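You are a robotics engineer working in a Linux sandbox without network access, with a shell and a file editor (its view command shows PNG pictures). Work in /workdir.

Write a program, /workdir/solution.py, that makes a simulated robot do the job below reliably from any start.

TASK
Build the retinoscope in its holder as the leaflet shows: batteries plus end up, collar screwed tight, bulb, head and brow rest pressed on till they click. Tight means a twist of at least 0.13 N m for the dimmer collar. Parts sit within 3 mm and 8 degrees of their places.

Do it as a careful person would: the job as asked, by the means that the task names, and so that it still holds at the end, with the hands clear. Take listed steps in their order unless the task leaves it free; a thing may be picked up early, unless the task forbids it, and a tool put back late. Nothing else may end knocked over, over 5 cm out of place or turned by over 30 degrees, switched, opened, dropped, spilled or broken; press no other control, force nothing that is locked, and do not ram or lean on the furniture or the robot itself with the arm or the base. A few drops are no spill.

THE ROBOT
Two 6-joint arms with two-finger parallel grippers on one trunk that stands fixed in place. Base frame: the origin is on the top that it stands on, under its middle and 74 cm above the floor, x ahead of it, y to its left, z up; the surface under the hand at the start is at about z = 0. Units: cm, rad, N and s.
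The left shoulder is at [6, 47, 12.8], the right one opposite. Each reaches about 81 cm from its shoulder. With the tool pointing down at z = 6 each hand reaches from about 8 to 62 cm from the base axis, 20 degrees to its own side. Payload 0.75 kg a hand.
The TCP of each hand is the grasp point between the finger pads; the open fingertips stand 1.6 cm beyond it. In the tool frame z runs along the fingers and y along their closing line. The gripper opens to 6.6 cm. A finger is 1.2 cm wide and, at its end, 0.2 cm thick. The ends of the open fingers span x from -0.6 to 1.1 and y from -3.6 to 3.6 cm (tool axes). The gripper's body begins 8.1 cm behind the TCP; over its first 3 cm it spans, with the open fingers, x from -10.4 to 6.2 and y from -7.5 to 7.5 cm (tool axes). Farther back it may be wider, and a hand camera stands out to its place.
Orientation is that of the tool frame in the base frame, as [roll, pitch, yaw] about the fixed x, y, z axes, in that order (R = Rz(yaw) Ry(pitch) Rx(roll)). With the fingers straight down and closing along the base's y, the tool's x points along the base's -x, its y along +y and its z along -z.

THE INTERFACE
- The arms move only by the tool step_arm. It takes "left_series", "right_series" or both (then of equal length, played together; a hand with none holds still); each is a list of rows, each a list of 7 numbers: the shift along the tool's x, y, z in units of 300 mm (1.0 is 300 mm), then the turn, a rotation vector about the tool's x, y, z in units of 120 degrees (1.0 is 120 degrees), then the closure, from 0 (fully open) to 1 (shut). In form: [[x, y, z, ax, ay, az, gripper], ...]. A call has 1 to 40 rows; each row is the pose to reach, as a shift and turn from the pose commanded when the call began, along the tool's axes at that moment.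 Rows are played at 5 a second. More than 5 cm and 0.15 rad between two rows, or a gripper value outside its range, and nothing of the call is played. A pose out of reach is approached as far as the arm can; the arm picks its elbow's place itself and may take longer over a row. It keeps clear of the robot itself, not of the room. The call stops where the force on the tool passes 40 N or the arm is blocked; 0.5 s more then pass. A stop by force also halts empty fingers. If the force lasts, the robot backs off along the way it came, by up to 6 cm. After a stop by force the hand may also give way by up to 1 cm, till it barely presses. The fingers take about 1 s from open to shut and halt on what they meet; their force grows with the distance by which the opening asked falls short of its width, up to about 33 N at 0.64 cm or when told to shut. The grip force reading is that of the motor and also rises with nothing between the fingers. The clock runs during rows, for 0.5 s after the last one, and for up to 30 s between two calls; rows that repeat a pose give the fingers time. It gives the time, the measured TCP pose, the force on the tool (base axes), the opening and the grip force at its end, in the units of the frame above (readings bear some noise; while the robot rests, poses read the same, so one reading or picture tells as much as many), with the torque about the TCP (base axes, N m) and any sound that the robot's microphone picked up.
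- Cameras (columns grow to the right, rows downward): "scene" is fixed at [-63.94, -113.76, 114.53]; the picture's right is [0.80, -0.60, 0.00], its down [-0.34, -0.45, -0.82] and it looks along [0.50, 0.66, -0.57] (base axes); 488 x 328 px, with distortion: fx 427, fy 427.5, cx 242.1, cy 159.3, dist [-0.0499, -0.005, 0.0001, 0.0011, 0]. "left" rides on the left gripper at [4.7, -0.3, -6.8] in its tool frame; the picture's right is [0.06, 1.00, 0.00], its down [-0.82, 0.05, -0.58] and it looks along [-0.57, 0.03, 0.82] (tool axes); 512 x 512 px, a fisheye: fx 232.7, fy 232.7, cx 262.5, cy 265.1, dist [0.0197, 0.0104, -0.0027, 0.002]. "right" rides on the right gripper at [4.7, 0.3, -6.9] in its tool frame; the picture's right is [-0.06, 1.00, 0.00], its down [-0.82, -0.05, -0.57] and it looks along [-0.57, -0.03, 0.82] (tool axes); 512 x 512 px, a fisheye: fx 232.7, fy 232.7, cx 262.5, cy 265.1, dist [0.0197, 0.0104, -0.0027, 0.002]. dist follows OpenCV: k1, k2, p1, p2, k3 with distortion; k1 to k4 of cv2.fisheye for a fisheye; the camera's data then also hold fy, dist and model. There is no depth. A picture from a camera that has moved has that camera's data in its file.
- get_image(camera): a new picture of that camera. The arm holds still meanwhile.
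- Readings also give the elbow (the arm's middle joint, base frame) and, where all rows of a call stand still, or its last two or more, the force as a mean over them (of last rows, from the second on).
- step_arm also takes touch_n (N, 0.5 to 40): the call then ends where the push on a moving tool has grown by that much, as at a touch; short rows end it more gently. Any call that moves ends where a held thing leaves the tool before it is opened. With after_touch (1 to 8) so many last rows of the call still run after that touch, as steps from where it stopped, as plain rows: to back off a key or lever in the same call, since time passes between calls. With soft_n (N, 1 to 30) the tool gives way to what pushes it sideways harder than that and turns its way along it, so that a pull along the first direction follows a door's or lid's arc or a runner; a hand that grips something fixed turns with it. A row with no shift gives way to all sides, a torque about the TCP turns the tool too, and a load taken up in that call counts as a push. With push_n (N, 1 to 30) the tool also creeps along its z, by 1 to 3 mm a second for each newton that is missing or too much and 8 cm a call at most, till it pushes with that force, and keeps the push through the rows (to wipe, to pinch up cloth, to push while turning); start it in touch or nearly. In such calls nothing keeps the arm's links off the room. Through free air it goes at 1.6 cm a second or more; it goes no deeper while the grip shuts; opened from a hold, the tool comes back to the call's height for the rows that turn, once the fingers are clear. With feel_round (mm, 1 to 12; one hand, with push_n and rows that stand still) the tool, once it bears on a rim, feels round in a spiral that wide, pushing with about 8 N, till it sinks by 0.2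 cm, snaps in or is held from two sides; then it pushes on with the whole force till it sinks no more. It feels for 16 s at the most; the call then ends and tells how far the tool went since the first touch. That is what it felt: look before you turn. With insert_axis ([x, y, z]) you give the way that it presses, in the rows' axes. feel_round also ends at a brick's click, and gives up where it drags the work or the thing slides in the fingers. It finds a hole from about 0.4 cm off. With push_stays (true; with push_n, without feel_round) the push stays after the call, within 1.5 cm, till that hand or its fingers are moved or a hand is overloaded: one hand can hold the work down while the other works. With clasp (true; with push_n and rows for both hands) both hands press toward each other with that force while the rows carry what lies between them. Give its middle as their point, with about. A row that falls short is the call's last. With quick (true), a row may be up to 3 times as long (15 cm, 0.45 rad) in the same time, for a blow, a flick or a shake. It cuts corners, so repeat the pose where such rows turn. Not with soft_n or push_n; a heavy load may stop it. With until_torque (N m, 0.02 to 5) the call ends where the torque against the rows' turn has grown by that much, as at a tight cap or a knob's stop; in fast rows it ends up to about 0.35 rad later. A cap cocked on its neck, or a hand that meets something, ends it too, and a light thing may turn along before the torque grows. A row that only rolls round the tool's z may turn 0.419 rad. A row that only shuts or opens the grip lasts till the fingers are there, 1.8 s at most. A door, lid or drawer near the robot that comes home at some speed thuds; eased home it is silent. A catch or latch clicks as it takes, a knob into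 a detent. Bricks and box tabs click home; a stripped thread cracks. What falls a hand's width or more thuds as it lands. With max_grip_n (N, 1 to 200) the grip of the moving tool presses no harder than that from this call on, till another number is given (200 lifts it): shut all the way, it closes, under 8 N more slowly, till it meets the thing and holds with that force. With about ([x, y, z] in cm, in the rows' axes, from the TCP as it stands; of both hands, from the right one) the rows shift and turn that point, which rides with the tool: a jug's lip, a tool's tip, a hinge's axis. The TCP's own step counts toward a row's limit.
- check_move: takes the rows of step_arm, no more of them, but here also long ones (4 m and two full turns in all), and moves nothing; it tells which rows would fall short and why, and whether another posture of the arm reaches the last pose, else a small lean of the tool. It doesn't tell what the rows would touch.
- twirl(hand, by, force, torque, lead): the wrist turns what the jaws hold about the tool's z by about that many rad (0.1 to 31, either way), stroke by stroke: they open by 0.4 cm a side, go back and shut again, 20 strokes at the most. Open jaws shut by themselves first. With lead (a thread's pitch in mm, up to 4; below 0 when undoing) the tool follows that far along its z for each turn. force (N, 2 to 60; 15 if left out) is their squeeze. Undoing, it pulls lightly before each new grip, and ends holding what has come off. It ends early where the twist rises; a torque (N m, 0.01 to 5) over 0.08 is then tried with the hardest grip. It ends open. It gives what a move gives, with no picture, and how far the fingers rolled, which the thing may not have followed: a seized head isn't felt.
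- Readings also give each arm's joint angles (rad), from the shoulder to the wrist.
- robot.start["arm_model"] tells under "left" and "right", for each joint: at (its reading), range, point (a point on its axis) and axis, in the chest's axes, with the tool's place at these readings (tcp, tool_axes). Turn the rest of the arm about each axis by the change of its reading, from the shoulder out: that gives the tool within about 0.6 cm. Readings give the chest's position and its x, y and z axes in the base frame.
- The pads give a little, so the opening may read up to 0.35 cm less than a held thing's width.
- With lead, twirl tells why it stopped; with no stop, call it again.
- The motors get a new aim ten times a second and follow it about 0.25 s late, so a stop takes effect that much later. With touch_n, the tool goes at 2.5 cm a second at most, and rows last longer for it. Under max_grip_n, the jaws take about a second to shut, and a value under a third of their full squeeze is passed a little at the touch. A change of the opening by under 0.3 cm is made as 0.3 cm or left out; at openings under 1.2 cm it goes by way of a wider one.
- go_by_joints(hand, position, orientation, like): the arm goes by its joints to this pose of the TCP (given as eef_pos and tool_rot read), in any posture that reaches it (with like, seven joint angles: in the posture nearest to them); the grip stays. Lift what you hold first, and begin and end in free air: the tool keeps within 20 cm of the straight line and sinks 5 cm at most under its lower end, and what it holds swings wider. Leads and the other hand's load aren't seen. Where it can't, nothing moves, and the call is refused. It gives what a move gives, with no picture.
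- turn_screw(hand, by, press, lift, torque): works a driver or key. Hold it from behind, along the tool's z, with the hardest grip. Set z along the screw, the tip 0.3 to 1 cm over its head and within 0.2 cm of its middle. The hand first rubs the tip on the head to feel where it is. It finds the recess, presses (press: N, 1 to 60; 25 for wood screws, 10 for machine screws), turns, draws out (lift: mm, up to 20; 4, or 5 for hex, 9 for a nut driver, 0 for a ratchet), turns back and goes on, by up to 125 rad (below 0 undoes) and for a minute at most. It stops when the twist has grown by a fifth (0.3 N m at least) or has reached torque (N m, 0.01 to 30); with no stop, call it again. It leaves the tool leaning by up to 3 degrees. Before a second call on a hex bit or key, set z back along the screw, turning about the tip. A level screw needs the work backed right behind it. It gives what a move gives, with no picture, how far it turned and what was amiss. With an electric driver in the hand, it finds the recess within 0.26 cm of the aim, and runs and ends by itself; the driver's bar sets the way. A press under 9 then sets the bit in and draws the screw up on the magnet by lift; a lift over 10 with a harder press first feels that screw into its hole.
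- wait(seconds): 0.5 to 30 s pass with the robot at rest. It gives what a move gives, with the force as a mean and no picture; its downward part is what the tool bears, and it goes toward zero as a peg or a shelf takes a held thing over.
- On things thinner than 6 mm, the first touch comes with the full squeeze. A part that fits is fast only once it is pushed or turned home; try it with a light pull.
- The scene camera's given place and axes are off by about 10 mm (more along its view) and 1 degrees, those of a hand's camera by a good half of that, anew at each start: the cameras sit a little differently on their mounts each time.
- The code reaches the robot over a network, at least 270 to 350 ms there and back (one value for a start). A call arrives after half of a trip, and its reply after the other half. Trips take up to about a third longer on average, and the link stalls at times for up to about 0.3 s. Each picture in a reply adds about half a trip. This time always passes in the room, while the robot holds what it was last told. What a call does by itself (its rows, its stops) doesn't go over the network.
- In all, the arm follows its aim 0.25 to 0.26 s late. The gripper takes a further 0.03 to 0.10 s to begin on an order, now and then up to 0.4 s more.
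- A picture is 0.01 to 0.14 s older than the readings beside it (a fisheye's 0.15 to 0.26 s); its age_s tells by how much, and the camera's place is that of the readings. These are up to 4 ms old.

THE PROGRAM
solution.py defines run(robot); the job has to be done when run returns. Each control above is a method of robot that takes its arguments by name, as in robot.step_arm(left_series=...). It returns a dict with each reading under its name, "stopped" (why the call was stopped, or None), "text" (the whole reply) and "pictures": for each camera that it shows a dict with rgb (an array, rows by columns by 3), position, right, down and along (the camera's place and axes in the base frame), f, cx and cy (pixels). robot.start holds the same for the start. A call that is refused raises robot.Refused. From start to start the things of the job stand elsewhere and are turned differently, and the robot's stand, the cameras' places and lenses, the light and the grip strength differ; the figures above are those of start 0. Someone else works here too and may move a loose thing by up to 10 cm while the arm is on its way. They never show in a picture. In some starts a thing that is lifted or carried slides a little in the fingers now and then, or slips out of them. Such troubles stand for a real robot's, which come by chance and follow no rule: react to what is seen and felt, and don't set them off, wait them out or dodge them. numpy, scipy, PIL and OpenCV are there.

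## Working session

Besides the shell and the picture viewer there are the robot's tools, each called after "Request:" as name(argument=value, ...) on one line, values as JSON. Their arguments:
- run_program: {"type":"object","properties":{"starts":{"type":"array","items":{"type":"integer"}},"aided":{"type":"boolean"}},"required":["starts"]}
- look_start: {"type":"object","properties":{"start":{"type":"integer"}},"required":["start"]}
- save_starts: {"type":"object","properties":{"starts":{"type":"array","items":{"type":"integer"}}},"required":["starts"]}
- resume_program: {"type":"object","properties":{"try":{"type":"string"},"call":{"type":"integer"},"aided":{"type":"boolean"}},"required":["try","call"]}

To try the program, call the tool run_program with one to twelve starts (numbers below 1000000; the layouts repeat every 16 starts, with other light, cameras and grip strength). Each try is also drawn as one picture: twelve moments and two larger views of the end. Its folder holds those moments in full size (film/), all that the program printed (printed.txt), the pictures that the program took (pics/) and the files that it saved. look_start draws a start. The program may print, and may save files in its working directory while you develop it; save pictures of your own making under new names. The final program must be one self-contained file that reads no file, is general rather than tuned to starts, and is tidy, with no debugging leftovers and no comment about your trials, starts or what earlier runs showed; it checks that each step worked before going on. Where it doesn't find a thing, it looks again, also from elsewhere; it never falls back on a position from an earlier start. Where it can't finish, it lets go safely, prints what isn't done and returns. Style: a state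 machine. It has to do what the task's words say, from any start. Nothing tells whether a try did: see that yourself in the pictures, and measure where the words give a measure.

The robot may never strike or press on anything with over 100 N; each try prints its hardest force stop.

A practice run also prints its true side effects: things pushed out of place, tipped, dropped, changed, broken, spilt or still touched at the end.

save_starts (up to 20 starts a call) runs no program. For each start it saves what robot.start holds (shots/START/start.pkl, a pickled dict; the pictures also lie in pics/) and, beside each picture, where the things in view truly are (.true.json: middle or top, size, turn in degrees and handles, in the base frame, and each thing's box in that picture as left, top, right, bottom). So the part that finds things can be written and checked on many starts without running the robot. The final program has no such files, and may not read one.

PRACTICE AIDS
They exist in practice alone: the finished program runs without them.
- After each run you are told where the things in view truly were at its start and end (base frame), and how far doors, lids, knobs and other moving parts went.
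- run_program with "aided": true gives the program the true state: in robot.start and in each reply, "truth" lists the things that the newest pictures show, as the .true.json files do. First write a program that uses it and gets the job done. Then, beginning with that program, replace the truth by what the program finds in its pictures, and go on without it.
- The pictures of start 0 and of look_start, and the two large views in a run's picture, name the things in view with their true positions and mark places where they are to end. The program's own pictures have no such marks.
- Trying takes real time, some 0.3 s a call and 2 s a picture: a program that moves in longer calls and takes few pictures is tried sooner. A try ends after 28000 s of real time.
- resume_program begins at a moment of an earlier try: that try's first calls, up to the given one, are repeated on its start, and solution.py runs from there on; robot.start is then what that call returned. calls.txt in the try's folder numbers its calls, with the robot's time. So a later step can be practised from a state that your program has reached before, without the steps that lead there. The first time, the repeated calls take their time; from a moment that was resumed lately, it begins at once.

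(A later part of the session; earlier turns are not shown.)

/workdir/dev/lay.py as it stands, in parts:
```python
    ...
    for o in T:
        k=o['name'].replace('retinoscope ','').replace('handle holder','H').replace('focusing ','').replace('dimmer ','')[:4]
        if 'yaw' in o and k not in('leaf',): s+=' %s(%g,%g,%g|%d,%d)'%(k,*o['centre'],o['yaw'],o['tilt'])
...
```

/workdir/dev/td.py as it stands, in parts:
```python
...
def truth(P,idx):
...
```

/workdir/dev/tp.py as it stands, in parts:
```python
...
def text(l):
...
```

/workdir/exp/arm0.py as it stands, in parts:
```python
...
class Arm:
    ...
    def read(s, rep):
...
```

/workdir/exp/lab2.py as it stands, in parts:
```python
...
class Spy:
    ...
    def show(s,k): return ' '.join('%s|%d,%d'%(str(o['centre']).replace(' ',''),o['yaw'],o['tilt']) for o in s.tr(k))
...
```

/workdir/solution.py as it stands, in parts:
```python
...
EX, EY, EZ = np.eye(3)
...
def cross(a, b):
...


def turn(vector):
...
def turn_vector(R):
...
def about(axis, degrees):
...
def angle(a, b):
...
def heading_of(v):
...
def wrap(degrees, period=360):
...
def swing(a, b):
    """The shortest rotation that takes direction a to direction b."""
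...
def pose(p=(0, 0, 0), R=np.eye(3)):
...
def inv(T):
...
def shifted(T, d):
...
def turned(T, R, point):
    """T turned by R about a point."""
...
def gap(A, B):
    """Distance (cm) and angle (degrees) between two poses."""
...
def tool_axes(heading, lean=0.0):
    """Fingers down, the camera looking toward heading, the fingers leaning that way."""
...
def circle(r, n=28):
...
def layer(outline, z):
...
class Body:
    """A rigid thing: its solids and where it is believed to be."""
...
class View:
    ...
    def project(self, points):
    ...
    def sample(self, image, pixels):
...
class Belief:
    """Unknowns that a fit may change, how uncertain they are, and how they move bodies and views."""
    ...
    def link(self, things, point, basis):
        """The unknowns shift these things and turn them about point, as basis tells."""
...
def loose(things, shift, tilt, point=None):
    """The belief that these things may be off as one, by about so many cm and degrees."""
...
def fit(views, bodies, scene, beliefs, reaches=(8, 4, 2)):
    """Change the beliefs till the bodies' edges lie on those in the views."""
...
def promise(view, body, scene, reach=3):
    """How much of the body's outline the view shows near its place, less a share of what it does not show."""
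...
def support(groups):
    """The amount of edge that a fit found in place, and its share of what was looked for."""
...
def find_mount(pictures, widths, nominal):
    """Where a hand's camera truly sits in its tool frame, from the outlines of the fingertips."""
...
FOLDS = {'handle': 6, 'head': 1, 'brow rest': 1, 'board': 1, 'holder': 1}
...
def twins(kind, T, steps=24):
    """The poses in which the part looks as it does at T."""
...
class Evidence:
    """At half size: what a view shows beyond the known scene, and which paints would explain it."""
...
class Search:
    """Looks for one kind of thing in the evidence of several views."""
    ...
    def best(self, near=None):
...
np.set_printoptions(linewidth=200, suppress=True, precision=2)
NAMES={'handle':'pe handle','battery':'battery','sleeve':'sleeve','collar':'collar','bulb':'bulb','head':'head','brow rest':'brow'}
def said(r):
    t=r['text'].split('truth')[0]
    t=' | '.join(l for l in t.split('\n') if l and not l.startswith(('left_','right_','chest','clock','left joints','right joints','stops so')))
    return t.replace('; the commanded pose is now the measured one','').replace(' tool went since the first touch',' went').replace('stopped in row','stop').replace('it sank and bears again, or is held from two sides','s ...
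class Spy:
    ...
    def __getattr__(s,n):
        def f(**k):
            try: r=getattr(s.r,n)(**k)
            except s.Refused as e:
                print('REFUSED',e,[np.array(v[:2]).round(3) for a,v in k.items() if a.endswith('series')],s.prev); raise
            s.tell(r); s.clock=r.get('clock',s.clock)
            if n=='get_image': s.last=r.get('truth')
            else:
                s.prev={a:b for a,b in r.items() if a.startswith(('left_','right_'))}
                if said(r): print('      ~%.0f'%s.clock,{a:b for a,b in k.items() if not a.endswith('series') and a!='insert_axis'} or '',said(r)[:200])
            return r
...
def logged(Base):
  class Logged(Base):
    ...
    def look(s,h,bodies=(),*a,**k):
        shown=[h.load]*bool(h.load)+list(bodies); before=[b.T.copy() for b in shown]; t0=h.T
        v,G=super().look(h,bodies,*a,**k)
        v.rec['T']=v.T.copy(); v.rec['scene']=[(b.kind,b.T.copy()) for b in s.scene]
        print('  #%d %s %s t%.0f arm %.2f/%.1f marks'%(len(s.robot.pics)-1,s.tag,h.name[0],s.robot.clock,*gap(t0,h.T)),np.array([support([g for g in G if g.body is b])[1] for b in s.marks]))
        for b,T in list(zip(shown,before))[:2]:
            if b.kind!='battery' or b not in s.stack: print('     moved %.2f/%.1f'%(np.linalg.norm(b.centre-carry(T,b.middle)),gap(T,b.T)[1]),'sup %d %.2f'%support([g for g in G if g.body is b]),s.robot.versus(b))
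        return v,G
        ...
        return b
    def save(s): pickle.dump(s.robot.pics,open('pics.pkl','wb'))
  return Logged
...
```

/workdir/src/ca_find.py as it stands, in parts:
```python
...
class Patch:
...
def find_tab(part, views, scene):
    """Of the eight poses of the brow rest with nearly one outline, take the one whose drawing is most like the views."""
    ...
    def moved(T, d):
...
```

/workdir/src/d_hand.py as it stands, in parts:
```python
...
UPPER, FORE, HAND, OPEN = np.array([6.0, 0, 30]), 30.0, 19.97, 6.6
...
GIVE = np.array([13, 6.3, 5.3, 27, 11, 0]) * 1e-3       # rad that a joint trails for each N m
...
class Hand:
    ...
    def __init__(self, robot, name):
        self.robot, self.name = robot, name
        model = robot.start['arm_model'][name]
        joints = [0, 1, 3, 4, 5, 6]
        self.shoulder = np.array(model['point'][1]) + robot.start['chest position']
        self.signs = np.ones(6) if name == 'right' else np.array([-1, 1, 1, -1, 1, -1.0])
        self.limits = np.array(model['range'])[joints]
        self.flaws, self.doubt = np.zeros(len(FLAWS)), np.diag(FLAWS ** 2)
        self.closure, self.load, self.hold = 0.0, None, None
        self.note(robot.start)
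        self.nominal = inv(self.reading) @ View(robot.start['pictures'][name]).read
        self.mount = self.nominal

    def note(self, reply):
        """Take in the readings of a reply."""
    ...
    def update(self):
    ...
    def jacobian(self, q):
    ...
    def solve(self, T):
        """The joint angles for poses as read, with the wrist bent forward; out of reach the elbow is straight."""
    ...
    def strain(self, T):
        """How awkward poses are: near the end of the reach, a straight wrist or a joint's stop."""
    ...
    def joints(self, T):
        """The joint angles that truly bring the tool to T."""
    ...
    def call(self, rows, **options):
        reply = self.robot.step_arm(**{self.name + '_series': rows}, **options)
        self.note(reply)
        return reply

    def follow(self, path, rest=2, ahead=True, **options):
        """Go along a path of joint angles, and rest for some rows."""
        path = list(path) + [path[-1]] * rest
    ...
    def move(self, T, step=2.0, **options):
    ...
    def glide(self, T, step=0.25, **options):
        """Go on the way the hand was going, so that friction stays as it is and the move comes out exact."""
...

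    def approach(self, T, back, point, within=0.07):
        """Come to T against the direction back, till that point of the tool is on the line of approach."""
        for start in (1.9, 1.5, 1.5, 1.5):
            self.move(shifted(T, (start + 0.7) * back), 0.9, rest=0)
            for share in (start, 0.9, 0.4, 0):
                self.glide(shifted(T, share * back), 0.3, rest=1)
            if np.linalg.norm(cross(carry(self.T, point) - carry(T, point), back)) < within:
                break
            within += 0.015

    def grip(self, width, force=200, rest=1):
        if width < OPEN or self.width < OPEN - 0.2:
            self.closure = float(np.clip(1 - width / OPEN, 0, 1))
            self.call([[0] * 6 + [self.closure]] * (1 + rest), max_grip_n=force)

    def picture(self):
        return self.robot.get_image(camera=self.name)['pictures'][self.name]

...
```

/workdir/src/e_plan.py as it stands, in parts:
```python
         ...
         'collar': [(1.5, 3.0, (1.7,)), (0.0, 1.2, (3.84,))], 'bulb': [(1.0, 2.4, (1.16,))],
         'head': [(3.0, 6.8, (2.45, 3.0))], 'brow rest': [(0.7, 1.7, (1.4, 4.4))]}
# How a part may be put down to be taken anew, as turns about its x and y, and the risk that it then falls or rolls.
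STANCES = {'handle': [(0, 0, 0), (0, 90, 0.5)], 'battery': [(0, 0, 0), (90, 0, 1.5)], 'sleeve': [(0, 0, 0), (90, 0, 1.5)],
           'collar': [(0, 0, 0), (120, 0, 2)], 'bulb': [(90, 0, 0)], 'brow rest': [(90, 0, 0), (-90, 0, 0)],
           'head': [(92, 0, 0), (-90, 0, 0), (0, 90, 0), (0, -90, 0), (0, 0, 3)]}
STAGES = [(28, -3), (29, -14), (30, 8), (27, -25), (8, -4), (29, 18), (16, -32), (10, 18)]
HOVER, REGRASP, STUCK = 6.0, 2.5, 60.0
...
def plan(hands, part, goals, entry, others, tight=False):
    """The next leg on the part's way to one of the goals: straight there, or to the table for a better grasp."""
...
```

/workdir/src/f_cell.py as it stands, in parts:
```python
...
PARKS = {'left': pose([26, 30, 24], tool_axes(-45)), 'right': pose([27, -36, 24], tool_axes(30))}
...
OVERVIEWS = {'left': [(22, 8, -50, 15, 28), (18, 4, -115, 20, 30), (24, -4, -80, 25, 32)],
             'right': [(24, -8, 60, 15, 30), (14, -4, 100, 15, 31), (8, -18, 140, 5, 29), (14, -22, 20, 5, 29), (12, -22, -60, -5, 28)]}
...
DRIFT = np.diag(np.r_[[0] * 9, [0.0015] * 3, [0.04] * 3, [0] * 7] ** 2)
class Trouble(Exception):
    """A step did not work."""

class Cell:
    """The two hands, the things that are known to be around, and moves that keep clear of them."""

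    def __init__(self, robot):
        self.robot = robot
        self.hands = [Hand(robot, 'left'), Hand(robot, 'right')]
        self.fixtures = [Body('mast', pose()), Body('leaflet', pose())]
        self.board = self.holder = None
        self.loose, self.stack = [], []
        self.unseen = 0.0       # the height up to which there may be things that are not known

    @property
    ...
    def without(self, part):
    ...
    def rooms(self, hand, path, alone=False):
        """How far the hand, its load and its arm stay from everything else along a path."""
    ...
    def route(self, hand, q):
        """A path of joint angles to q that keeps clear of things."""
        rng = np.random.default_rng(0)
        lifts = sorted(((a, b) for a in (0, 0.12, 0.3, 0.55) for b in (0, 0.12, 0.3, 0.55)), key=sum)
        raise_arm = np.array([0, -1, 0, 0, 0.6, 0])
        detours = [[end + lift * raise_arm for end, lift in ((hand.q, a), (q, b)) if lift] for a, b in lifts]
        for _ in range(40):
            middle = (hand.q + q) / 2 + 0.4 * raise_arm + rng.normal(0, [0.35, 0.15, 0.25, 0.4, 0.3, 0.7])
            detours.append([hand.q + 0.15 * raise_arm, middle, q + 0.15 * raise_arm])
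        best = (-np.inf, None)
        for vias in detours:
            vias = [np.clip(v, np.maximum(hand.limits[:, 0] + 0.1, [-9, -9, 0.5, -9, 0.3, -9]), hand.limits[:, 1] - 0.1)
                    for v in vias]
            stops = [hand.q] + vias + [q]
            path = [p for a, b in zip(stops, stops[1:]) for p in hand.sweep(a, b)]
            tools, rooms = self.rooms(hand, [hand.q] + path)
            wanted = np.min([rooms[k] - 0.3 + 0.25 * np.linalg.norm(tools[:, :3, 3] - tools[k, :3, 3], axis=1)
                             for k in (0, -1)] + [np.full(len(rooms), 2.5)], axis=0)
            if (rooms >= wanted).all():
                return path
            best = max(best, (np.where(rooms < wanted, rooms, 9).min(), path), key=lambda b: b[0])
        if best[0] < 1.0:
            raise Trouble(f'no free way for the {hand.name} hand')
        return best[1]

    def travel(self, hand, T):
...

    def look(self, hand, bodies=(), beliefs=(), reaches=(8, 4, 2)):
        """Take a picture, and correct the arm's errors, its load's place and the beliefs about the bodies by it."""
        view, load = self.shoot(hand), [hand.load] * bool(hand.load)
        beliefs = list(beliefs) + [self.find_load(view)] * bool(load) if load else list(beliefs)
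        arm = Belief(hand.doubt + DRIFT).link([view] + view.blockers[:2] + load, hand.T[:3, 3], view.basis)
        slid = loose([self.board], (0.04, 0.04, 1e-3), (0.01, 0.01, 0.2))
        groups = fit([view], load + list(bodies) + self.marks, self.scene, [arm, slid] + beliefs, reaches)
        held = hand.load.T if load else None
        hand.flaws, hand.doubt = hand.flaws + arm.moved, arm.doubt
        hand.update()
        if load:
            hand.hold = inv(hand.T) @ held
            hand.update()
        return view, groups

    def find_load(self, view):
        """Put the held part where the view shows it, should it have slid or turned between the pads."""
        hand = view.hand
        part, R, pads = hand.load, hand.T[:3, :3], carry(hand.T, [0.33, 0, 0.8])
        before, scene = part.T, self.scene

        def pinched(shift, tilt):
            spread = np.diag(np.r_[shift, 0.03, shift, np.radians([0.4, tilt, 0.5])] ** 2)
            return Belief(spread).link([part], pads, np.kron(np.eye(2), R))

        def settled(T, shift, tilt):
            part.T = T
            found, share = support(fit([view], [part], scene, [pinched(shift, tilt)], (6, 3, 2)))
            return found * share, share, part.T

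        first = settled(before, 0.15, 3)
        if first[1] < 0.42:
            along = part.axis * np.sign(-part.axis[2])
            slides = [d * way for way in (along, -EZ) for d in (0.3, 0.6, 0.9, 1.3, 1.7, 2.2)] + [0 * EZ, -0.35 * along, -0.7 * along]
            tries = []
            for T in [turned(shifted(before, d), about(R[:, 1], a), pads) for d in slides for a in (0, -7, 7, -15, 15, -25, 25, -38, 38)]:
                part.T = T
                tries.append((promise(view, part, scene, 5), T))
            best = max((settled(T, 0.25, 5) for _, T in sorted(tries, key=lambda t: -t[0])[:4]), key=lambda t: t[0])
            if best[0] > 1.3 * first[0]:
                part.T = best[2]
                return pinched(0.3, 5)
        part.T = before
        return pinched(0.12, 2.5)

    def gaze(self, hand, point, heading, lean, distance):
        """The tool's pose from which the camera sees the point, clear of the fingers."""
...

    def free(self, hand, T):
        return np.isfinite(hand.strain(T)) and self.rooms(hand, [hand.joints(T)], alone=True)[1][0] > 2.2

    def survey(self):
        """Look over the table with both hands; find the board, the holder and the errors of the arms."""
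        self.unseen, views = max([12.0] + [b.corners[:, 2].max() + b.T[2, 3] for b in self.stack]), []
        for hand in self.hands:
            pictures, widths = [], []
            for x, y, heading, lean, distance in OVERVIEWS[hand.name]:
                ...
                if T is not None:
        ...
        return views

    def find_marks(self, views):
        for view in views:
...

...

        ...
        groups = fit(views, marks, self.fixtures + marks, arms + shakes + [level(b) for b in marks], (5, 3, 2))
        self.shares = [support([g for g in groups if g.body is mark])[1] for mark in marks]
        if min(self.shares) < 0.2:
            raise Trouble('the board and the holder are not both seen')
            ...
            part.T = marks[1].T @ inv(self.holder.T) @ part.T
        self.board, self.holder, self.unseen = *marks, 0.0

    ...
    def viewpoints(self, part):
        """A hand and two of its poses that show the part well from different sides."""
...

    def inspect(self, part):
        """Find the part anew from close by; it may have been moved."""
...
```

```bash
cd /workdir && export OMP_NUM_THREADS=1 && python3 - <<'E'
s=open('src/e_plan.py').read()
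s=s.replace("'brow rest': [(90, 0, 0), (-90, 0, 0)],\n           'head':","'brow rest': [(90, 0, 0), (-90, 0, 0), (0, 0, 4)],\n           'head':")
open('src/e_plan.py','w').write(s)

s=open('src/d_hand.py').read()
s=s.replace("self.closure, self.load, self.hold = 0.0, None, None","self.closure, self.load, self.hold, self.clicked = 0.0, None, None, False")
s=s.replace("""        self.note(reply)
        return reply

    def follow""","""        self.note(reply)
        self.clicked |= any(sound in str(reply.get('heard')) for sound in ('snap', 'click'))
        return reply

    def follow""")
s=s.replace('''    def grip(self''','''    def bear(self, T, point, force, rows=3):
        """Aim for T, and so much farther as makes that point of the tool push down harder by force."""
        J, q = self.jacobian(self.q), self.solve(self.reading)
        torques = J.T @ np.r_[-EZ, cross(self.T[:3, :3] @ point, -EZ)] * force / 100
        change = GIVE * torques + self.joints(T) - self.joints(self.T)
        return self.follow([q + change * (k + 1) / rows for k in range(rows)], ahead=False)

    def relax(self):
        """Bring the aim back to where the tool is, so that it presses on nothing."""
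        q, lag = self.solve(self.reading), self.lag()
        self.follow([q - lag * share for share in (0.25, 0.5, 0.75, 1)], ahead=False)

    def nudge(self, **options):
        """Stand still, but for what the options make the tool do straight down."""
        return self.call([[0] * 6 + [self.closure]] * 3, insert_axis=(-self.T[2, :3]).tolist(), **options)

    def roll(self, by, step, **options):
        shares = np.minimum(np.arange(1, abs(by) / step + 3) * step / abs(by), 1)
        return self.call([[0] * 5 + [by * share / np.radians(120), self.closure] for share in shares], **options)

    def grip(self''')
open('src/d_hand.py','w').write(s)

s=open('src/f_cell.py').read()
old=s[s.index("    def look(self"):s.index("    def find_load")]
new='''    def look(self, hand, bodies=(), beliefs=(), view=None):
        """Take a picture, and correct the arm's errors, its load's place and the beliefs about the bodies by it."""
        view, load = view or self.shoot(hand), [hand.load] * bool(hand.load)
        beliefs = list(beliefs) + [self.find_load(view) for _ in load]
        arm = Belief(hand.doubt + DRIFT).link([view] + view.blockers[:2] + load, hand.T[:3, 3], view.basis)
        slid = loose([self.board], (0.04, 0.04, 1e-3), (0.01, 0.01, 0.2))
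        view.edges = fit([view], load + list(bodies) + self.marks, self.scene, [arm, slid] + beliefs)
        held = hand.load.T if load else None
        hand.flaws, hand.doubt = hand.flaws + arm.moved, arm.doubt
        hand.update()
        if load:
            hand.hold = inv(hand.T) @ held
            hand.update()
        return view

'''
s=s.replace(old,new)
old=s[s.index("    def survey(self"):s.index("    def find_marks")]
new='''    def survey(self, stray):
        """Look over the table with both hands, from places that stray so far from the usual ones."""
        self.unseen, views = 12.0, []
        for hand in self.hands:
            pictures, widths = [], []
            for overview in OVERVIEWS[hand.name]:
                x, y, heading, lean, distance = overview + self.rng.normal(size=5) * stray * [5, 6, 20, 6, 0]
                places = (self.gaze(hand, np.array([x, y, 0]), heading, lean, distance + more) for more in range(0, 16, 3))
                T = next((T for T in places if self.free(hand, T)), None)
                if T is not None:
                    self.travel(hand, T)
                    hand.grip(OPEN)
                    views.append(self.look(hand) if self.holder else self.shoot(hand))
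                    pictures, widths = pictures + [views[-1].picture], widths + [hand.width]
            if hand.mount is hand.nominal:
                hand.grip(3.0)
                hand.mount = find_mount(pictures + [hand.picture()], widths + [hand.width], hand.nominal)
                hand.grip(OPEN)
        if not self.holder or min(share_of(mark, views) for mark in self.marks) < 0.2:
            self.find_marks(views)
        self.unseen = 6.0
        return views

'''
s=s.replace(old,new)
s=s.replace("self.board, self.holder, self.unseen = *marks, 0.0","self.board, self.holder = marks")
s=s.replace("        self.unseen = 0.0       # the height up to which there may be things that are not known\n","        self.unseen = 12.0      # the height up to which there may be things that are not known\n        self.rng = np.random.default_rng(0)\n")
s=s.replace("        rng = np.random.default_rng(0)\n        lifts","        lifts").replace("rng.normal(0, [0.35","self.rng.normal(0, [0.35")
s=s.replace('''        self.shares = [support([g for g in groups if g.body is mark])[1] for mark in marks]
        if min(self.shares) < 0.2:''','''        if min(support([g for g in groups if g.body is mark])[1] for mark in marks) < 0.2:''')
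s=s.replace('''class Cell:''','''def share_of(body, views):
    """The share of the body's edges that these views showed in place."""
    return support([g for view in views for g in view.edges if g.body is body])[1]


class Cell:''')
s=s.replace("return np.isfinite(hand.strain(T)) and self.rooms(hand, [hand.joints(T)], alone=True)[1][0] > 2.2","return np.isfinite(hand.strain(T)) and self.rooms(hand, [hand.joints(T)], alone=True)[1][0] > room").replace("def free(self, hand, T):","def free(self, hand, T, room=2.2):")
old=s[s.index("    def inspect(self"):]
new='''    def look_round(self, part):
        """Two close views of the part's place."""
        hand, places = self.viewpoints(part)
        views = []
        for T in places:
            self.travel(hand, T)
            hand.grip(OPEN)
            views.append(self.look(hand))
        return views

    def inspect(self, part):
        """Find the part anew from close by; it may have been moved."""
        views, others = self.look_round(part), self.without(part)
        found = Search(part.kind, [Evidence(view, others) for view in views], others).best(part.centre)
        if found.share < 0.19 or found.fill < 0.1:
            return None
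        if found.kind == 'brow rest':
            find_tab(found, views, others)
        part.T, part.share, part.fill = found.T, found.share, found.fill
        return views

    def missing(self, views, parts):
        """Those of the parts that the views should show well and do not."""
        gone = []
        for part in parts:
            twin = Body(part.kind, part.T)
            groups = fit(views, [twin], self.without(part) + [twin], [loose([twin], 0.25, 3)], (6, 3))
            found, share = support(groups)
            part.seen = (found, share)
            if share < 0.12 and sum(g.weights.sum() for g in groups) > 30:
                gone.append(part)
        return gone
'''
s=s.replace(old,new)
open('src/f_cell.py','w').write(s)
E
cat > src/g_job.py <<'E'


# ---------------------------------------------------------------- the job

ORDER = ('handle', 'battery', 'battery', 'collar', 'bulb', 'sleeve', 'head', 'brow rest')
# The height of a part's foot above the table: where it is let go, where it meets the rim, and where it is free.
SEATS = {'handle': (1.2, 3.4, 3.4), 'battery': (9.8, 12.0, 12.0), 'collar': (11.4, 12.0, 12.0), 'bulb': (13.1, 14.1, 14.1),
         'sleeve': (12.5, 14.1, 16.3), 'head': (14.2, 15.5, 16.3), 'brow rest': (20.4, 21.0, 21.0)}
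# For a part that clicks: the push that a grip bears, and the height on it and the opening at which fingertips press it.
CLICKS = {'bulb': (24, 2.4, 0.0), 'head': (10, 6.8, 1.7), 'brow rest': (10, 1.8, 1.7)}
COLLAR_TIGHT, BATTERY_TOP = 11.1, 11.7
TIGHT = 0.26            # N m as read, which leaves well over 0.13 N m beyond the wrist's friction
FINGERTIP = np.array([0.36, 0, 1.6])
PATIENCE = 14           # setbacks with one part before the job is given up


class Job(Cell):
    """The state machine: each state does its work, checks it, and returns the next state."""

    def __init__(self, robot):
        super().__init__(robot)
        self.todo, self.setbacks, self.surveys = list(ORDER), 0, 0
        self.part = self.leg = self.goal = None
        self.mounted = False    # whether the part was last known to be on the instrument

    @property
    def kind(self):
        return self.todo[0]

    @property
    def hand(self):
        return self.leg.hand

    def work(self):
        state = self.search
        while state and self.setbacks < PATIENCE:
            try:
                state = state()
            except (Trouble, self.robot.Refused) as trouble:
                state = self.setback(trouble, self.recover)

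    def setback(self, why, state):
        print(f'{self.kind}: {why}')
        self.setbacks += 1
        return state

    # States that find and fetch a part.

    def search(self):
        views = self.survey(stray=min(self.surveys, 1.5))
        self.surveys += 1
        self.find_parts(views, self.todo)
        if any(b.kind == self.kind for b in self.loose):
            self.mounted = False
            return self.locate
        return self.setback('not seen on the table', self.check if self.mounted else self.search)

    def locate(self):
        candidates = [b for b in self.loose if b.kind == self.kind]
        if not candidates:
            return self.search
        self.part = candidates[self.setbacks // 3 % len(candidates)] if self.part not in candidates or self.setbacks > 2 else self.part
        before = self.part.centre
        views = self.inspect(self.part)
        if views is None:
            return self.setback('not where it was', self.search)
        if self.surveys < 2 and self.missing(views, [b for b in self.loose if b is not self.part]):
            return self.setback('another part has been moved', self.search)
        return self.locate if np.linalg.norm(self.part.centre - before) > 4 and self.part.share < 0.3 else self.pick

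    def pick(self):
        part = self.part
        self.leg = self.choose_leg()
        hand, leg = self.hand, self.leg
        self.travel(hand, part.T @ leg.grasp @ pose([0, 0, -HOVER]))
        hand.grip(leg.width + leg.play)
        before = part.T
        view = self.look(hand, [part], [loose([part], (0.3, 0.3, 0.02), (0.5, 0.5, 4))])
        if share_of(part, [view]) < 0.12 or gap(before, part.T)[0] > 1:
            part.T = before
            return self.setback('not where it was', self.check if self.mounted else self.locate)
        if self.surveys < 2 and self.missing([view], [b for b in self.loose if b is not part]):
            return self.setback('another part has been moved', self.search)
        T = part.T @ leg.grasp
        hand.approach(T @ pose([0, 0, -0.8]), -T[:3, 2], [0, 0, 1.0], min(0.12, leg.play / 8))
        if hand.glide(T)['stopped'] or gap(hand.T, T)[0] > 0.6:
            raise Trouble('the fingers did not get round it')
        hand.grip(0, rest=5)
        hand.load, hand.hold = part, self.pinched(inv(hand.T) @ part.T)
        self.hold_on()
        self.mounted = False
        lift = SEATS[self.kind][2] + 1.5 - part.T[2, 3] if part.T[2, 3] > 9 else 0
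        hand.move(shifted(hand.T, 2.2 * EZ), 0.6, rest=0)
        hand.move(shifted(hand.T, max(2.0, lift - 2.2) * EZ), 1.2)
        return self.carry

    def carry(self):
        hand, part = self.hand, self.part
        for arrived in (False, True, True):
            self.hold_on()
            view = self.look_at_stack(hand) if arrived else self.look(hand)
            if share_of(part, [view]) < 0.06:
                raise Trouble('not seen between the fingers')
            distance, twist = min(gap(inv(self.leg.grasp), T) for T in twins(part.kind, hand.hold, 72))
            if distance > 0.35 or twist > 7:
                self.leg = self.choose_leg()
            elif arrived:
                break
            height = SEATS[self.kind][2] - SEATS[self.kind][0] + 2.0 if self.leg.final else 3.0
            self.travel(hand, shifted(self.leg.goal, height * EZ) @ self.leg.grasp)
        return self.insert if self.leg.final else self.set_down

    def set_down(self):
        hand, part = self.hand, self.part
        goal = self.as_held(self.leg.goal)
        hand.approach(shifted(goal, 0.5 * EZ) @ inv(hand.hold), EZ, hand.hold[:3, 3], 0.3)
        hand.glide(shifted(goal, -0.15 * EZ) @ inv(hand.hold), 0.15)
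        self.release()
        part.T = goal
        return self.locate

    # States that put it in its place.

    def insert(self):
        hand, part = self.hand, self.part
        home, rim, free = SEATS[self.kind]
        hand.clicked = False
        for twist in (0, 0, 7, -7, 16, -16, 25, -25) if self.kind == 'handle' else (0, 0, 0):
            self.goal = self.aimed(twist)

            def at_height(z):
                return shifted(self.goal, (z - home) * EZ) @ inv(hand.hold)

            hand.approach(at_height(free + 0.45), EZ, hand.hold[:3, 3])
            self.hold_on()
            self.mounted = True
            if free > rim:
                hand.glide(at_height(rim + 0.45), 0.3)
            hand.glide(at_height(rim - 0.45), 0.15)
            hand.nudge(push_n=6, feel_round=4)
            self.hold_on()
            self.look_at_stack(hand)
            if hand.clicked or part.T[2, 3] < rim - min(1.0, 0.45 * (rim - home)):
                if self.kind in CLICKS:
                    self.push_home(hand, inv(hand.hold)[:3, 3] * 0 + hand.hold[:3, 3], CLICKS[self.kind][0])
                self.release()
                return self.check
            hand.relax()
            hand.move(shifted(hand.T, (free + 2 - part.T[2, 3]) * EZ), 0.7)
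            self.hold_on()
            self.mounted = False
            self.look_at_stack(hand)
        raise Trouble('it does not go in')

    def check(self):
        """See where the part has ended up on the instrument."""
        part, (home, rim, _) = self.part, SEATS[self.kind]
        self.loose += [part] * (part not in self.loose)
        part.T = self.goal
        views = self.look_round(part)
        share = self.find_mounted(part, views)
        height, tilt = part.T[2, 3], angle(part.axis, EZ)
        aside = np.linalg.norm(part.T[:2, 3] - self.holder.T[:2, 3])
        if self.kind == 'battery' and (share < 0.2 or height + 5 < BATTERY_TOP + 0.5):
            return self.count_batteries(views)
        if share < 0.14:
            return self.setback('not seen on the instrument', self.search)
        if self.kind == 'battery' or height > home + 0.55 * (rim - home) or tilt > 9 or aside > 0.7:
            return self.setback('not in its place', self.pick)
        if self.kind in CLICKS and not any(hand.clicked for hand in self.hands):
            return self.press
        return self.screw if self.kind == 'collar' else self.advance

    def count_batteries(self, views):
        self.loose.remove(self.part)
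        if self.battery_shows(views):
            self.todo = [kind for kind in self.todo if kind != 'battery']
        elif self.todo[1] == 'battery':
            self.todo.pop(0)
        else:
            return self.setback('the handle is not full', self.search)
        return self.begin()

    def screw(self):
        collar = self.part
        hand, R = self.from_above(collar.T[:3, 3] + 1.2 * EZ, range(0, 360, 10), leans=(0,), roll=-1.7)
        self.travel(hand, pose(collar.T[:3, 3] + 7 * EZ, R))
        hand.grip(5.2)
        self.look_at_stack(hand, collar)
        T, tight = pose(collar.T[:3, 3] + 1.1 * EZ, R), False
        for stroke in range(12):
            if stroke == 0 or gap(hand.T, T)[0] > 0.25:
                hand.approach(T, EZ, np.zeros(3), 0.1)
            hand.grip(0, 8, rest=5)
            if abs(hand.width - 3.65) > 0.4:
                raise Trouble('the fingers missed the collar')
            tight = hand.roll(3.4, 0.15, until_torque=0.07)['stopped'] and self.wring(hand)
            hand.grip(5.2, rest=3)
            if tight:
                break
            hand.roll(hand.joints(T)[5] - hand.q[5], 0.4)
        hand.move(shifted(hand.T, 6 * EZ))
        if not tight:
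            return self.setback('it does not get tight', self.pick)
        collar.T[2, 3] = COLLAR_TIGHT
        return self.advance

    def press(self):
        part, (_, height, opening) = self.part, CLICKS[self.kind]
        headings = heading_of(part.T[:3, 1]) + np.arange(0, 360, 180 if part.kind in FOLDS else 15)
        hand, R = self.from_above(carry(part.T, height * EZ) + 1.6 * EZ, headings, leans=(0, 8, -8, 16, -16, 25, -25))
        tip = FINGERTIP - 0.53 * EX * np.sign(np.round(R[2, 0], 2))

        def over(gap_left):
            return pose(carry(part.T, height * EZ) + gap_left * EZ - R @ tip, R)

        self.travel(hand, over(4.5))
        hand.grip(opening or 1.6)
        self.look_at_stack(hand, part)
        hand.approach(over(0.45), EZ, tip)
        if not opening:
            hand.glide(over(0.2), 0.15)
            hand.grip(0, 8, rest=4)
        hand.glide(over(-0.3), 0.15)
        hand.clicked = False
        self.push_home(hand, tip, 36, shove=self.setbacks > 0)
        hand.grip(1.7)
        hand.move(shifted(hand.T, 4.5 * EZ), 0.8)
        return self.check if hand.clicked else self.setback('no click', self.check)

    def advance(self):
        self.loose.remove(self.part)
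        self.stack.append(self.part)
        self.todo.pop(0)
        return self.begin()

    def begin(self):
        self.setbacks, self.surveys, self.mounted = 0, 0, False
        for hand in self.hands:
            hand.clicked = False
        return self.locate if self.todo else None

    def recover(self):
        """Get the hands free: lay down what is still held, let go and draw back."""
        for hand in self.hands:
            hand.relax()
            if hand.load and self.holds(hand):
                hand.move(shifted(hand.T, 3 * EZ), 0.8)
                leg = plan([hand], hand.load, np.zeros((0, 4, 4)), 1, self.without(hand.load))
                if leg and self.holds(hand):
                    self.leg, self.mounted = leg, False
                    self.travel(hand, shifted(leg.goal, 3 * EZ) @ leg.grasp)
                    return self.set_down
            if hand.T[2, 3] < 12 or hand.load or hand.closure > 0:
                hand.load = None
                hand.grip(min(hand.width + 1.2, OPEN), rest=3)
                hand.move(shifted(hand.T, 5 * EZ), 0.8)
        return self.check if self.mounted else self.search

    def leave(self):
        """Let go, take the hands away, and tell what is not done."""
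        for hand in self.hands:
            try:
                if hand.load:
                    self.release()
                self.travel(hand, PARKS[hand.name])
                hand.grip(OPEN)
            except (Trouble, self.robot.Refused) as trouble:
                print(trouble)
        print('Not done: ' + ', '.join(self.todo) if self.todo else 'The retinoscope is built.')

    # What the states share.

    def choose_leg(self):
        home, _, free = SEATS[self.kind]
        facing = self.stack[-1] if self.kind == 'brow rest' else self.holder
        goal = pose([*self.holder.T[:2, 3], home], about(EZ, heading_of(facing.T[:3, 0])))
        leg = plan(self.hands, self.part, twins(self.kind, goal), free - home, self.without(self.part))
        if leg is None:
            raise Trouble('no way to take it')
        return leg

    def pinched(self, hold):
        """The part's pose in the tool, once the pads have centred it and turned it square to them."""
        part = self.part
        if part.kind in ('head', 'brow rest'):
            normal = max((sign * hold[:3, k] for sign in (1, -1) for k in (0, 1)), key=lambda n: n[1])
            R = swing(normal, EY)
        else:
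            R = swing(hold[:3, 2], hold[:3, 2] * [1, 0, 1])
        hold = turned(hold, R, FINGERTIP / 2)
        return shifted(hold, -EY * carry(hold, part.middle)[1])

    def holds(self, hand):
        return -0.5 < hand.width - self.leg.width < 0.35

    def hold_on(self):
        if not self.holds(self.hand):
            raise Trouble('not held as it should be')

    def as_held(self, goal):
        """The goal, turned about its axis so that the hand comes to it as planned."""
        if self.kind in ('head', 'brow rest'):
            return goal
        tool = (goal @ self.leg.grasp)[:3, :3]
        return min(twins(self.kind, goal, 360), key=lambda T: abs(T[:3, :3] @ self.hand.hold[:3, :3].T - tool).sum())

    def aimed(self, twist):
        """The goal on the axis of the instrument as last seen."""
        goal = self.as_held(self.leg.goal)
        R = about(EZ, twist) @ goal[:3, :3]
        if self.kind == 'brow rest':
            R = about(EZ, wrap(heading_of(self.stack[-1].T[:3, 0]) - heading_of(R[:, 0]), 180)) @ R
        if not self.stack:
            return pose(goal[:3, 3], R)
        handle = self.stack[0]
        return pose(handle.T[:3, 3] + handle.axis * (SEATS[self.kind][0] - handle.T[2, 3]), R)

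    def look_at_stack(self, hand, top=None):
        """Look at the instrument, which may lean a little in the holder; top is a part that sits on it."""
        parts = self.stack + [top] * bool(top)
        for part in parts:
            part.T = pose([*self.holder.T[:2, 3], part.T[2, 3]], swing(part.axis, EZ) @ part.T[:3, :3])
        beliefs = [loose(parts, (0.02, 0.02, 0.01), (0.6, 0.6, 1), parts[0].T[:3, 3])] if parts else []
        return self.look(hand, parts[::-1], beliefs)

    def find_mounted(self, part, views):
        """Fit the part to the views, at or above its goal; tells the share of its edges that show."""
        scene, tries = self.scene, []
        for rise in np.arange(-1.8 * (part.kind == 'battery'), SEATS[part.kind][2] - SEATS[part.kind][0] + 1, 0.3):
            part.T = shifted(self.goal, rise * EZ)
            tries.append((sum(promise(view, part, scene, 4) for view in views), part.T))
        part.T = max(tries, key=lambda t: t[0])[1]
        return support(fit(views, [part], scene, [loose([part], 0.25, 4)], (8, 4, 2)))[1]

    def battery_shows(self, views):
        """Whether a battery's bright top fills the handle's mouth."""
        points = layer(np.vstack([circle(r) for r in (0.4, 0.6, 0.8)]) + self.holder.T[:2, 3], BATTERY_TOP)
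        self.light = [np.percentile(view.sample(view.rgb, view.project(points)[None]).mean(-1), 30) for view in views]
        return min(self.light) > 95

    def from_above(self, point, headings, leans, roll=None):
        """The hand and the axes of its tool that come down on the point with most ease."""
        options = []
        for hand, heading, lean in itertools.product(self.hands, headings, leans):
            T = pose(point, tool_axes(heading, lean))
            cost = hand.strain(T) + hand.strain(shifted(T, 5 * EZ)) + abs(lean) / 6
            options.append((cost + (0 if roll is None else 3 * abs(hand.solve(T)[5] - roll)), hand, T))
        for cost, hand, T in sorted(options, key=lambda option: option[0]):
            if np.isfinite(cost) and self.free(hand, shifted(T, 6 * EZ), 1.5):
                return hand, T[:3, :3]
        raise Trouble('no hand reaches it from above')

    def wring(self, hand):
        """Turn on with the hardest grip, in small steps; tells whether the twist got to be tight."""
        hand.grip(0, rest=5)
        for _ in range(30):
            hand.roll(0.02, 0.02)
            if hand.torque[2] > TIGHT:
                return True
        return False

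    def push_home(self, hand, point, most, shove=False):
        """Push that point of the tool down the holder's axis, ever harder, till it clicks or slides; then ease off."""
        R, height = hand.T[:3, :3], carry(hand.T, point)[2]
        for _ in range(16):
            now = carry(hand.T, point)
            if hand.clicked or now[2] < height - 0.8:
                break
            T = turned(hand.T, turn(0.6 * turn_vector(R @ hand.T[:3, :3].T)), now)
            T = shifted(T, 0.6 * (self.holder.T[:3, 3] - now) * [1, 1, 0])
            if hand.force[2] > most:
                if shove:
                    hand.bear(T, point, 18, rows=2)
                break
            if hand.bear(T, point, 4)['stopped']:
                break
        hand.relax()

    def release(self):
        """Open, and rise till the fingertips are above the part."""
        hand, part = self.hand, self.part
        hand.relax()
        hand.load = None
        hand.grip(hand.width + self.leg.play + 0.2, rest=3)
        rise = carry(part.T, part.corners)[:, 2].max() - carry(hand.T, FINGERTIP)[2] + 2.0
        hand.move(shifted(hand.T, 1.5 * EZ), 0.7, rest=0)
        hand.move(shifted(hand.T, max(rise - 1.5, 2.5) * EZ), 1.5)


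def run(robot):
    job = Job(robot)
    job.work()
    job.leave()
E
sed -i 's/inv(hand.hold)\[:3, 3\] \* 0 + hand.hold\[:3, 3\]/hand.hold[:3, 3]/' src/g_job.py
cat > exp/lab4.py <<'E'

import pickle, time, traceback
np.set_printoptions(linewidth=200, suppress=True, precision=2)
NAMES={'handle':'pe handle','battery':'battery','sleeve':'sleeve','collar':'collar','bulb':'bulb','head':'head','brow rest':'brow'}
def V(a,n=2): return '['+' '.join('%.*f'%(n,x) for x in a)+']'
def said(r):
    t=r['text'].split('truth')[0]
    t=' | '.join(l for l in t.split('\n') if l and not l.startswith(('left_','right_','chest','clock','left joints','right joints','stops so')))
    return t.replace('; the commanded pose is now the measured one','').replace(' tool went since the first touch',' went').replace('stopped in row','stop').replace('it sank and bears again, or is held from two sides','sank')
class Spy:
    def __init__(s,robot): s.r=robot; s.start=robot.start; s.Refused=robot.Refused; s.truth={}; s.pics=[]; s.tell(robot.start); s.clock=0; s.last=None; s.prev=None; s.n=0
    def tell(s,r):
        T=r.get('truth') or []
        for n in {o['name'] for o in T}: s.truth[n]=[o for o in T if o['name']==n]
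    def __getattr__(s,n):
        def f(**k):
            try: r=getattr(s.r,n)(**k)
            except s.Refused as e:
                print('REFUSED',e,[np.array(v[:2]).round(3) for a,v in k.items() if a.endswith('series')],s.prev,''.join(traceback.format_stack()[-6:-1])); raise
            s.tell(r); s.clock=r.get('clock',s.clock); s.n+=1
            if n=='get_image': s.last=r.get('truth')
            else:
                s.prev={a:b for a,b in r.items() if a.startswith(('left_','right_'))}
                if said(r): print('      ~%.0f'%s.clock,{a:b for a,b in k.items() if not a.endswith('series') and a!='insert_axis'} or '',said(r)[:200])
            return r
        return f
    def versus(s,b):
        O=[o for o in s.last or [] if NAMES.get(b.kind,b.kind) in o['name']]; me='%s %s y%d t%.0f'%(b.kind,V(b.centre,1),heading_of(b.T[:3,0]),angle(b.axis,EZ))
        if not O: return me
        o=min(O,key=lambda o:np.linalg.norm(b.centre-o['centre'])); return me+' /y%d t%d err %s'%(o['yaw'],o['tilt'],V(b.centre-o['centre']-s.gauge))
    gauge=0
def legtext(l):
    P=l.start@l.grasp; Q=l.goal@l.grasp; f=lambda T:'%d/%d'%(heading_of(cross(T[:3,1],EZ)),np.degrees(np.arctan2(-T[2,0],-T[2,2])))
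    return '%s %s->%s w%.1f c%.1f %s'%(l.hand.name[0],f(P),f(Q),l.width,l.cost,'final' if l.final else 'stage t%d %s'%(angle(l.goal[:3,2],EZ),V(l.goal[:2,3],0)))+' tight'*(l.play<1)
class Lab(Job):
    tag=''
    def shoot(s,h):
        v=super().shoot(h)
        v.rec=dict(v.picture,tag=s.tag,hand=h.name,tool=h.reading.copy(),q=h.q.copy(),width=h.width,truth=s.robot.last,force=h.force,mount=h.mount,T=v.T.copy(),scene=[(b.kind,b.T.copy()) for b in s.scene],clock=s.robot.clock,flaws=h.flaws.copy(),load=s.scene.index(h.load) if h.load in s.scene else None)
        v.rec['before']=(v.rec['T'],v.rec['scene']); s.robot.pics.append(v.rec); s.views=getattr(s,'views',[])[-1:]+[v]
        return v
    def keep(s,views):
        for v in views: v.rec['T']=v.T.copy(); v.rec['mount']=v.hand.mount; v.rec['scene']=[(b.kind,b.T.copy()) for b in s.scene]; v.rec['target']=s.scene.index(s.part) if s.part in s.scene else None
    def look(s,h,bodies=(),*a,**k):
        shown=[h.load]*bool(h.load)+list(bodies); before=[b.T.copy() for b in shown]; t0=h.T
        v=super().look(h,bodies,*a,**k); s.keep([v])
        print('  #%d %s arm %.2f/%.1f marks'%(len(s.robot.pics)-1,h.name[0],*gap(t0,h.T)),V([share_of(b,[v]) for b in s.marks]),'w%.2f'%h.width)
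        for b,T in list(zip(shown,before))[:2]: print('     mv %.2f/%.1f'%(np.linalg.norm(b.centre-carry(T,b.middle)),gap(T,b.T)[1]),'sup %d %.2f'%support([g for g in v.edges if g.body is b]),s.robot.versus(b))
        return v
    def find_marks(s,W):
        try: super().find_marks(W)
        finally: s.keep(W)
        o=s.robot.truth.get('handle holder')
        if o: s.robot.gauge=s.holder.centre-o[0]['centre']
        print('  marks',*[V(b.centre,1)+' y%d'%heading_of(b.T[:3,0]) for b in s.marks],'gauge',s.robot.gauge)
    def find_parts(s,W,kinds):
        super().find_parts(W,kinds); s.keep(W); print('  parts',*['%s %s t%d %.2f |'%(b.kind,V(b.centre,1),angle(b.axis,EZ),b.share) for b in s.loose])
    def inspect(s,part):
        r=super().inspect(part); s.keep(s.views); print('  found %.2f %.2f'%(part.share,part.fill) if r else '  not found',s.robot.versus(part)); return r
    def missing(s,W,parts):
        r=super().missing(W,parts); low=[b for b in parts if b.seen[1]<0.2 and b.seen[0]>0.5 or b in r]
        if low: print('  weak',*['%s %d %.2f%s'%(b.kind,*b.seen,' GONE'*(b in r)) for b in low])
        return r
    def choose_leg(s):
        l=super().choose_leg(); print('  leg',legtext(l)); return l
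    def find_mounted(s,part,W):
        r=super().find_mounted(part,W); s.keep(W); print('  mounted %.2f z%.2f aside %.2f'%(r,part.T[2,3],np.linalg.norm(part.T[:2,3]-s.holder.T[:2,3])),s.robot.versus(part)); return r
    def battery_shows(s,W):
        r=super().battery_shows(W); print('  battery light',V(s.light,0),r); return r
    def setback(s,why,state):
        print('!! SETBACK',end=' '); return super().setback(why,state)
def state(name):
    def f(s):
        s.tag=name+' '+s.kind; print('== %s t%.0f call %d'%(s.tag,s.robot.clock,s.robot.n)); return getattr(Job,name)(s)
    setattr(Lab,name,f)
for n in 'search locate pick carry set_down insert check screw press recover'.split(): state(n)
def traced(name,text):
    base=getattr(Hand,name)
    def f(h,*a,**k):
        r=base(h,*a,**k); t=text(h,*a,**k)
        if t: print('    ',name,t)
        return r
    setattr(Hand,name,f)
def off(h,T,p): return '%s %.1f'%(V(carry(h.T,p)-carry(T,p)),gap(h.T,T)[1])
traced('approach',lambda h,T,back,point,*a:off(h,T,point))
traced('glide',lambda h,T,step=0.25,**k:'' if 'rest' in k else off(h,T,np.zeros(3))+' F'+V(h.force,0))
traced('nudge',lambda h,**k:'foot '+V(h.load.T[:3,3])+' F'+V(h.force,0)+' w%.2f'%h.width)
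traced('bear',lambda h,T,point,force,**k:V(carry(h.T,point))+' F'+V(h.force,0)+' M'+V(h.torque)+' w%.2f'%h.width)
traced('roll',lambda h,by,step,**k:'%.2f %s q%.2f M%.2f w%.2f'%(by,V(h.T[:3,3]),h.q[5],h.torque[2],h.width) if by>0 else '')
def run(robot):
    s=Lab(Spy(robot))
    try: s.work(); s.leave(); print('END t%.0f'%s.robot.clock)
    except Exception as e: print('CRASH',traceback.format_exc()[-1500:])
    finally:
        pickle.dump(s.robot.pics,open('pics.pkl','wb')); print(' '*3000)
E
cat src/*.py exp/lab4.py > solution.py && python3 -c "
exec(open('solution.py').read())" && python3 -m pyflakes solution.py 2>/dev/null | head; df -h /workdir | tail -1; du -sh runs
```

```text
/dev/vda        252G  2.9G   79G   4% /
1.4G	runs
```

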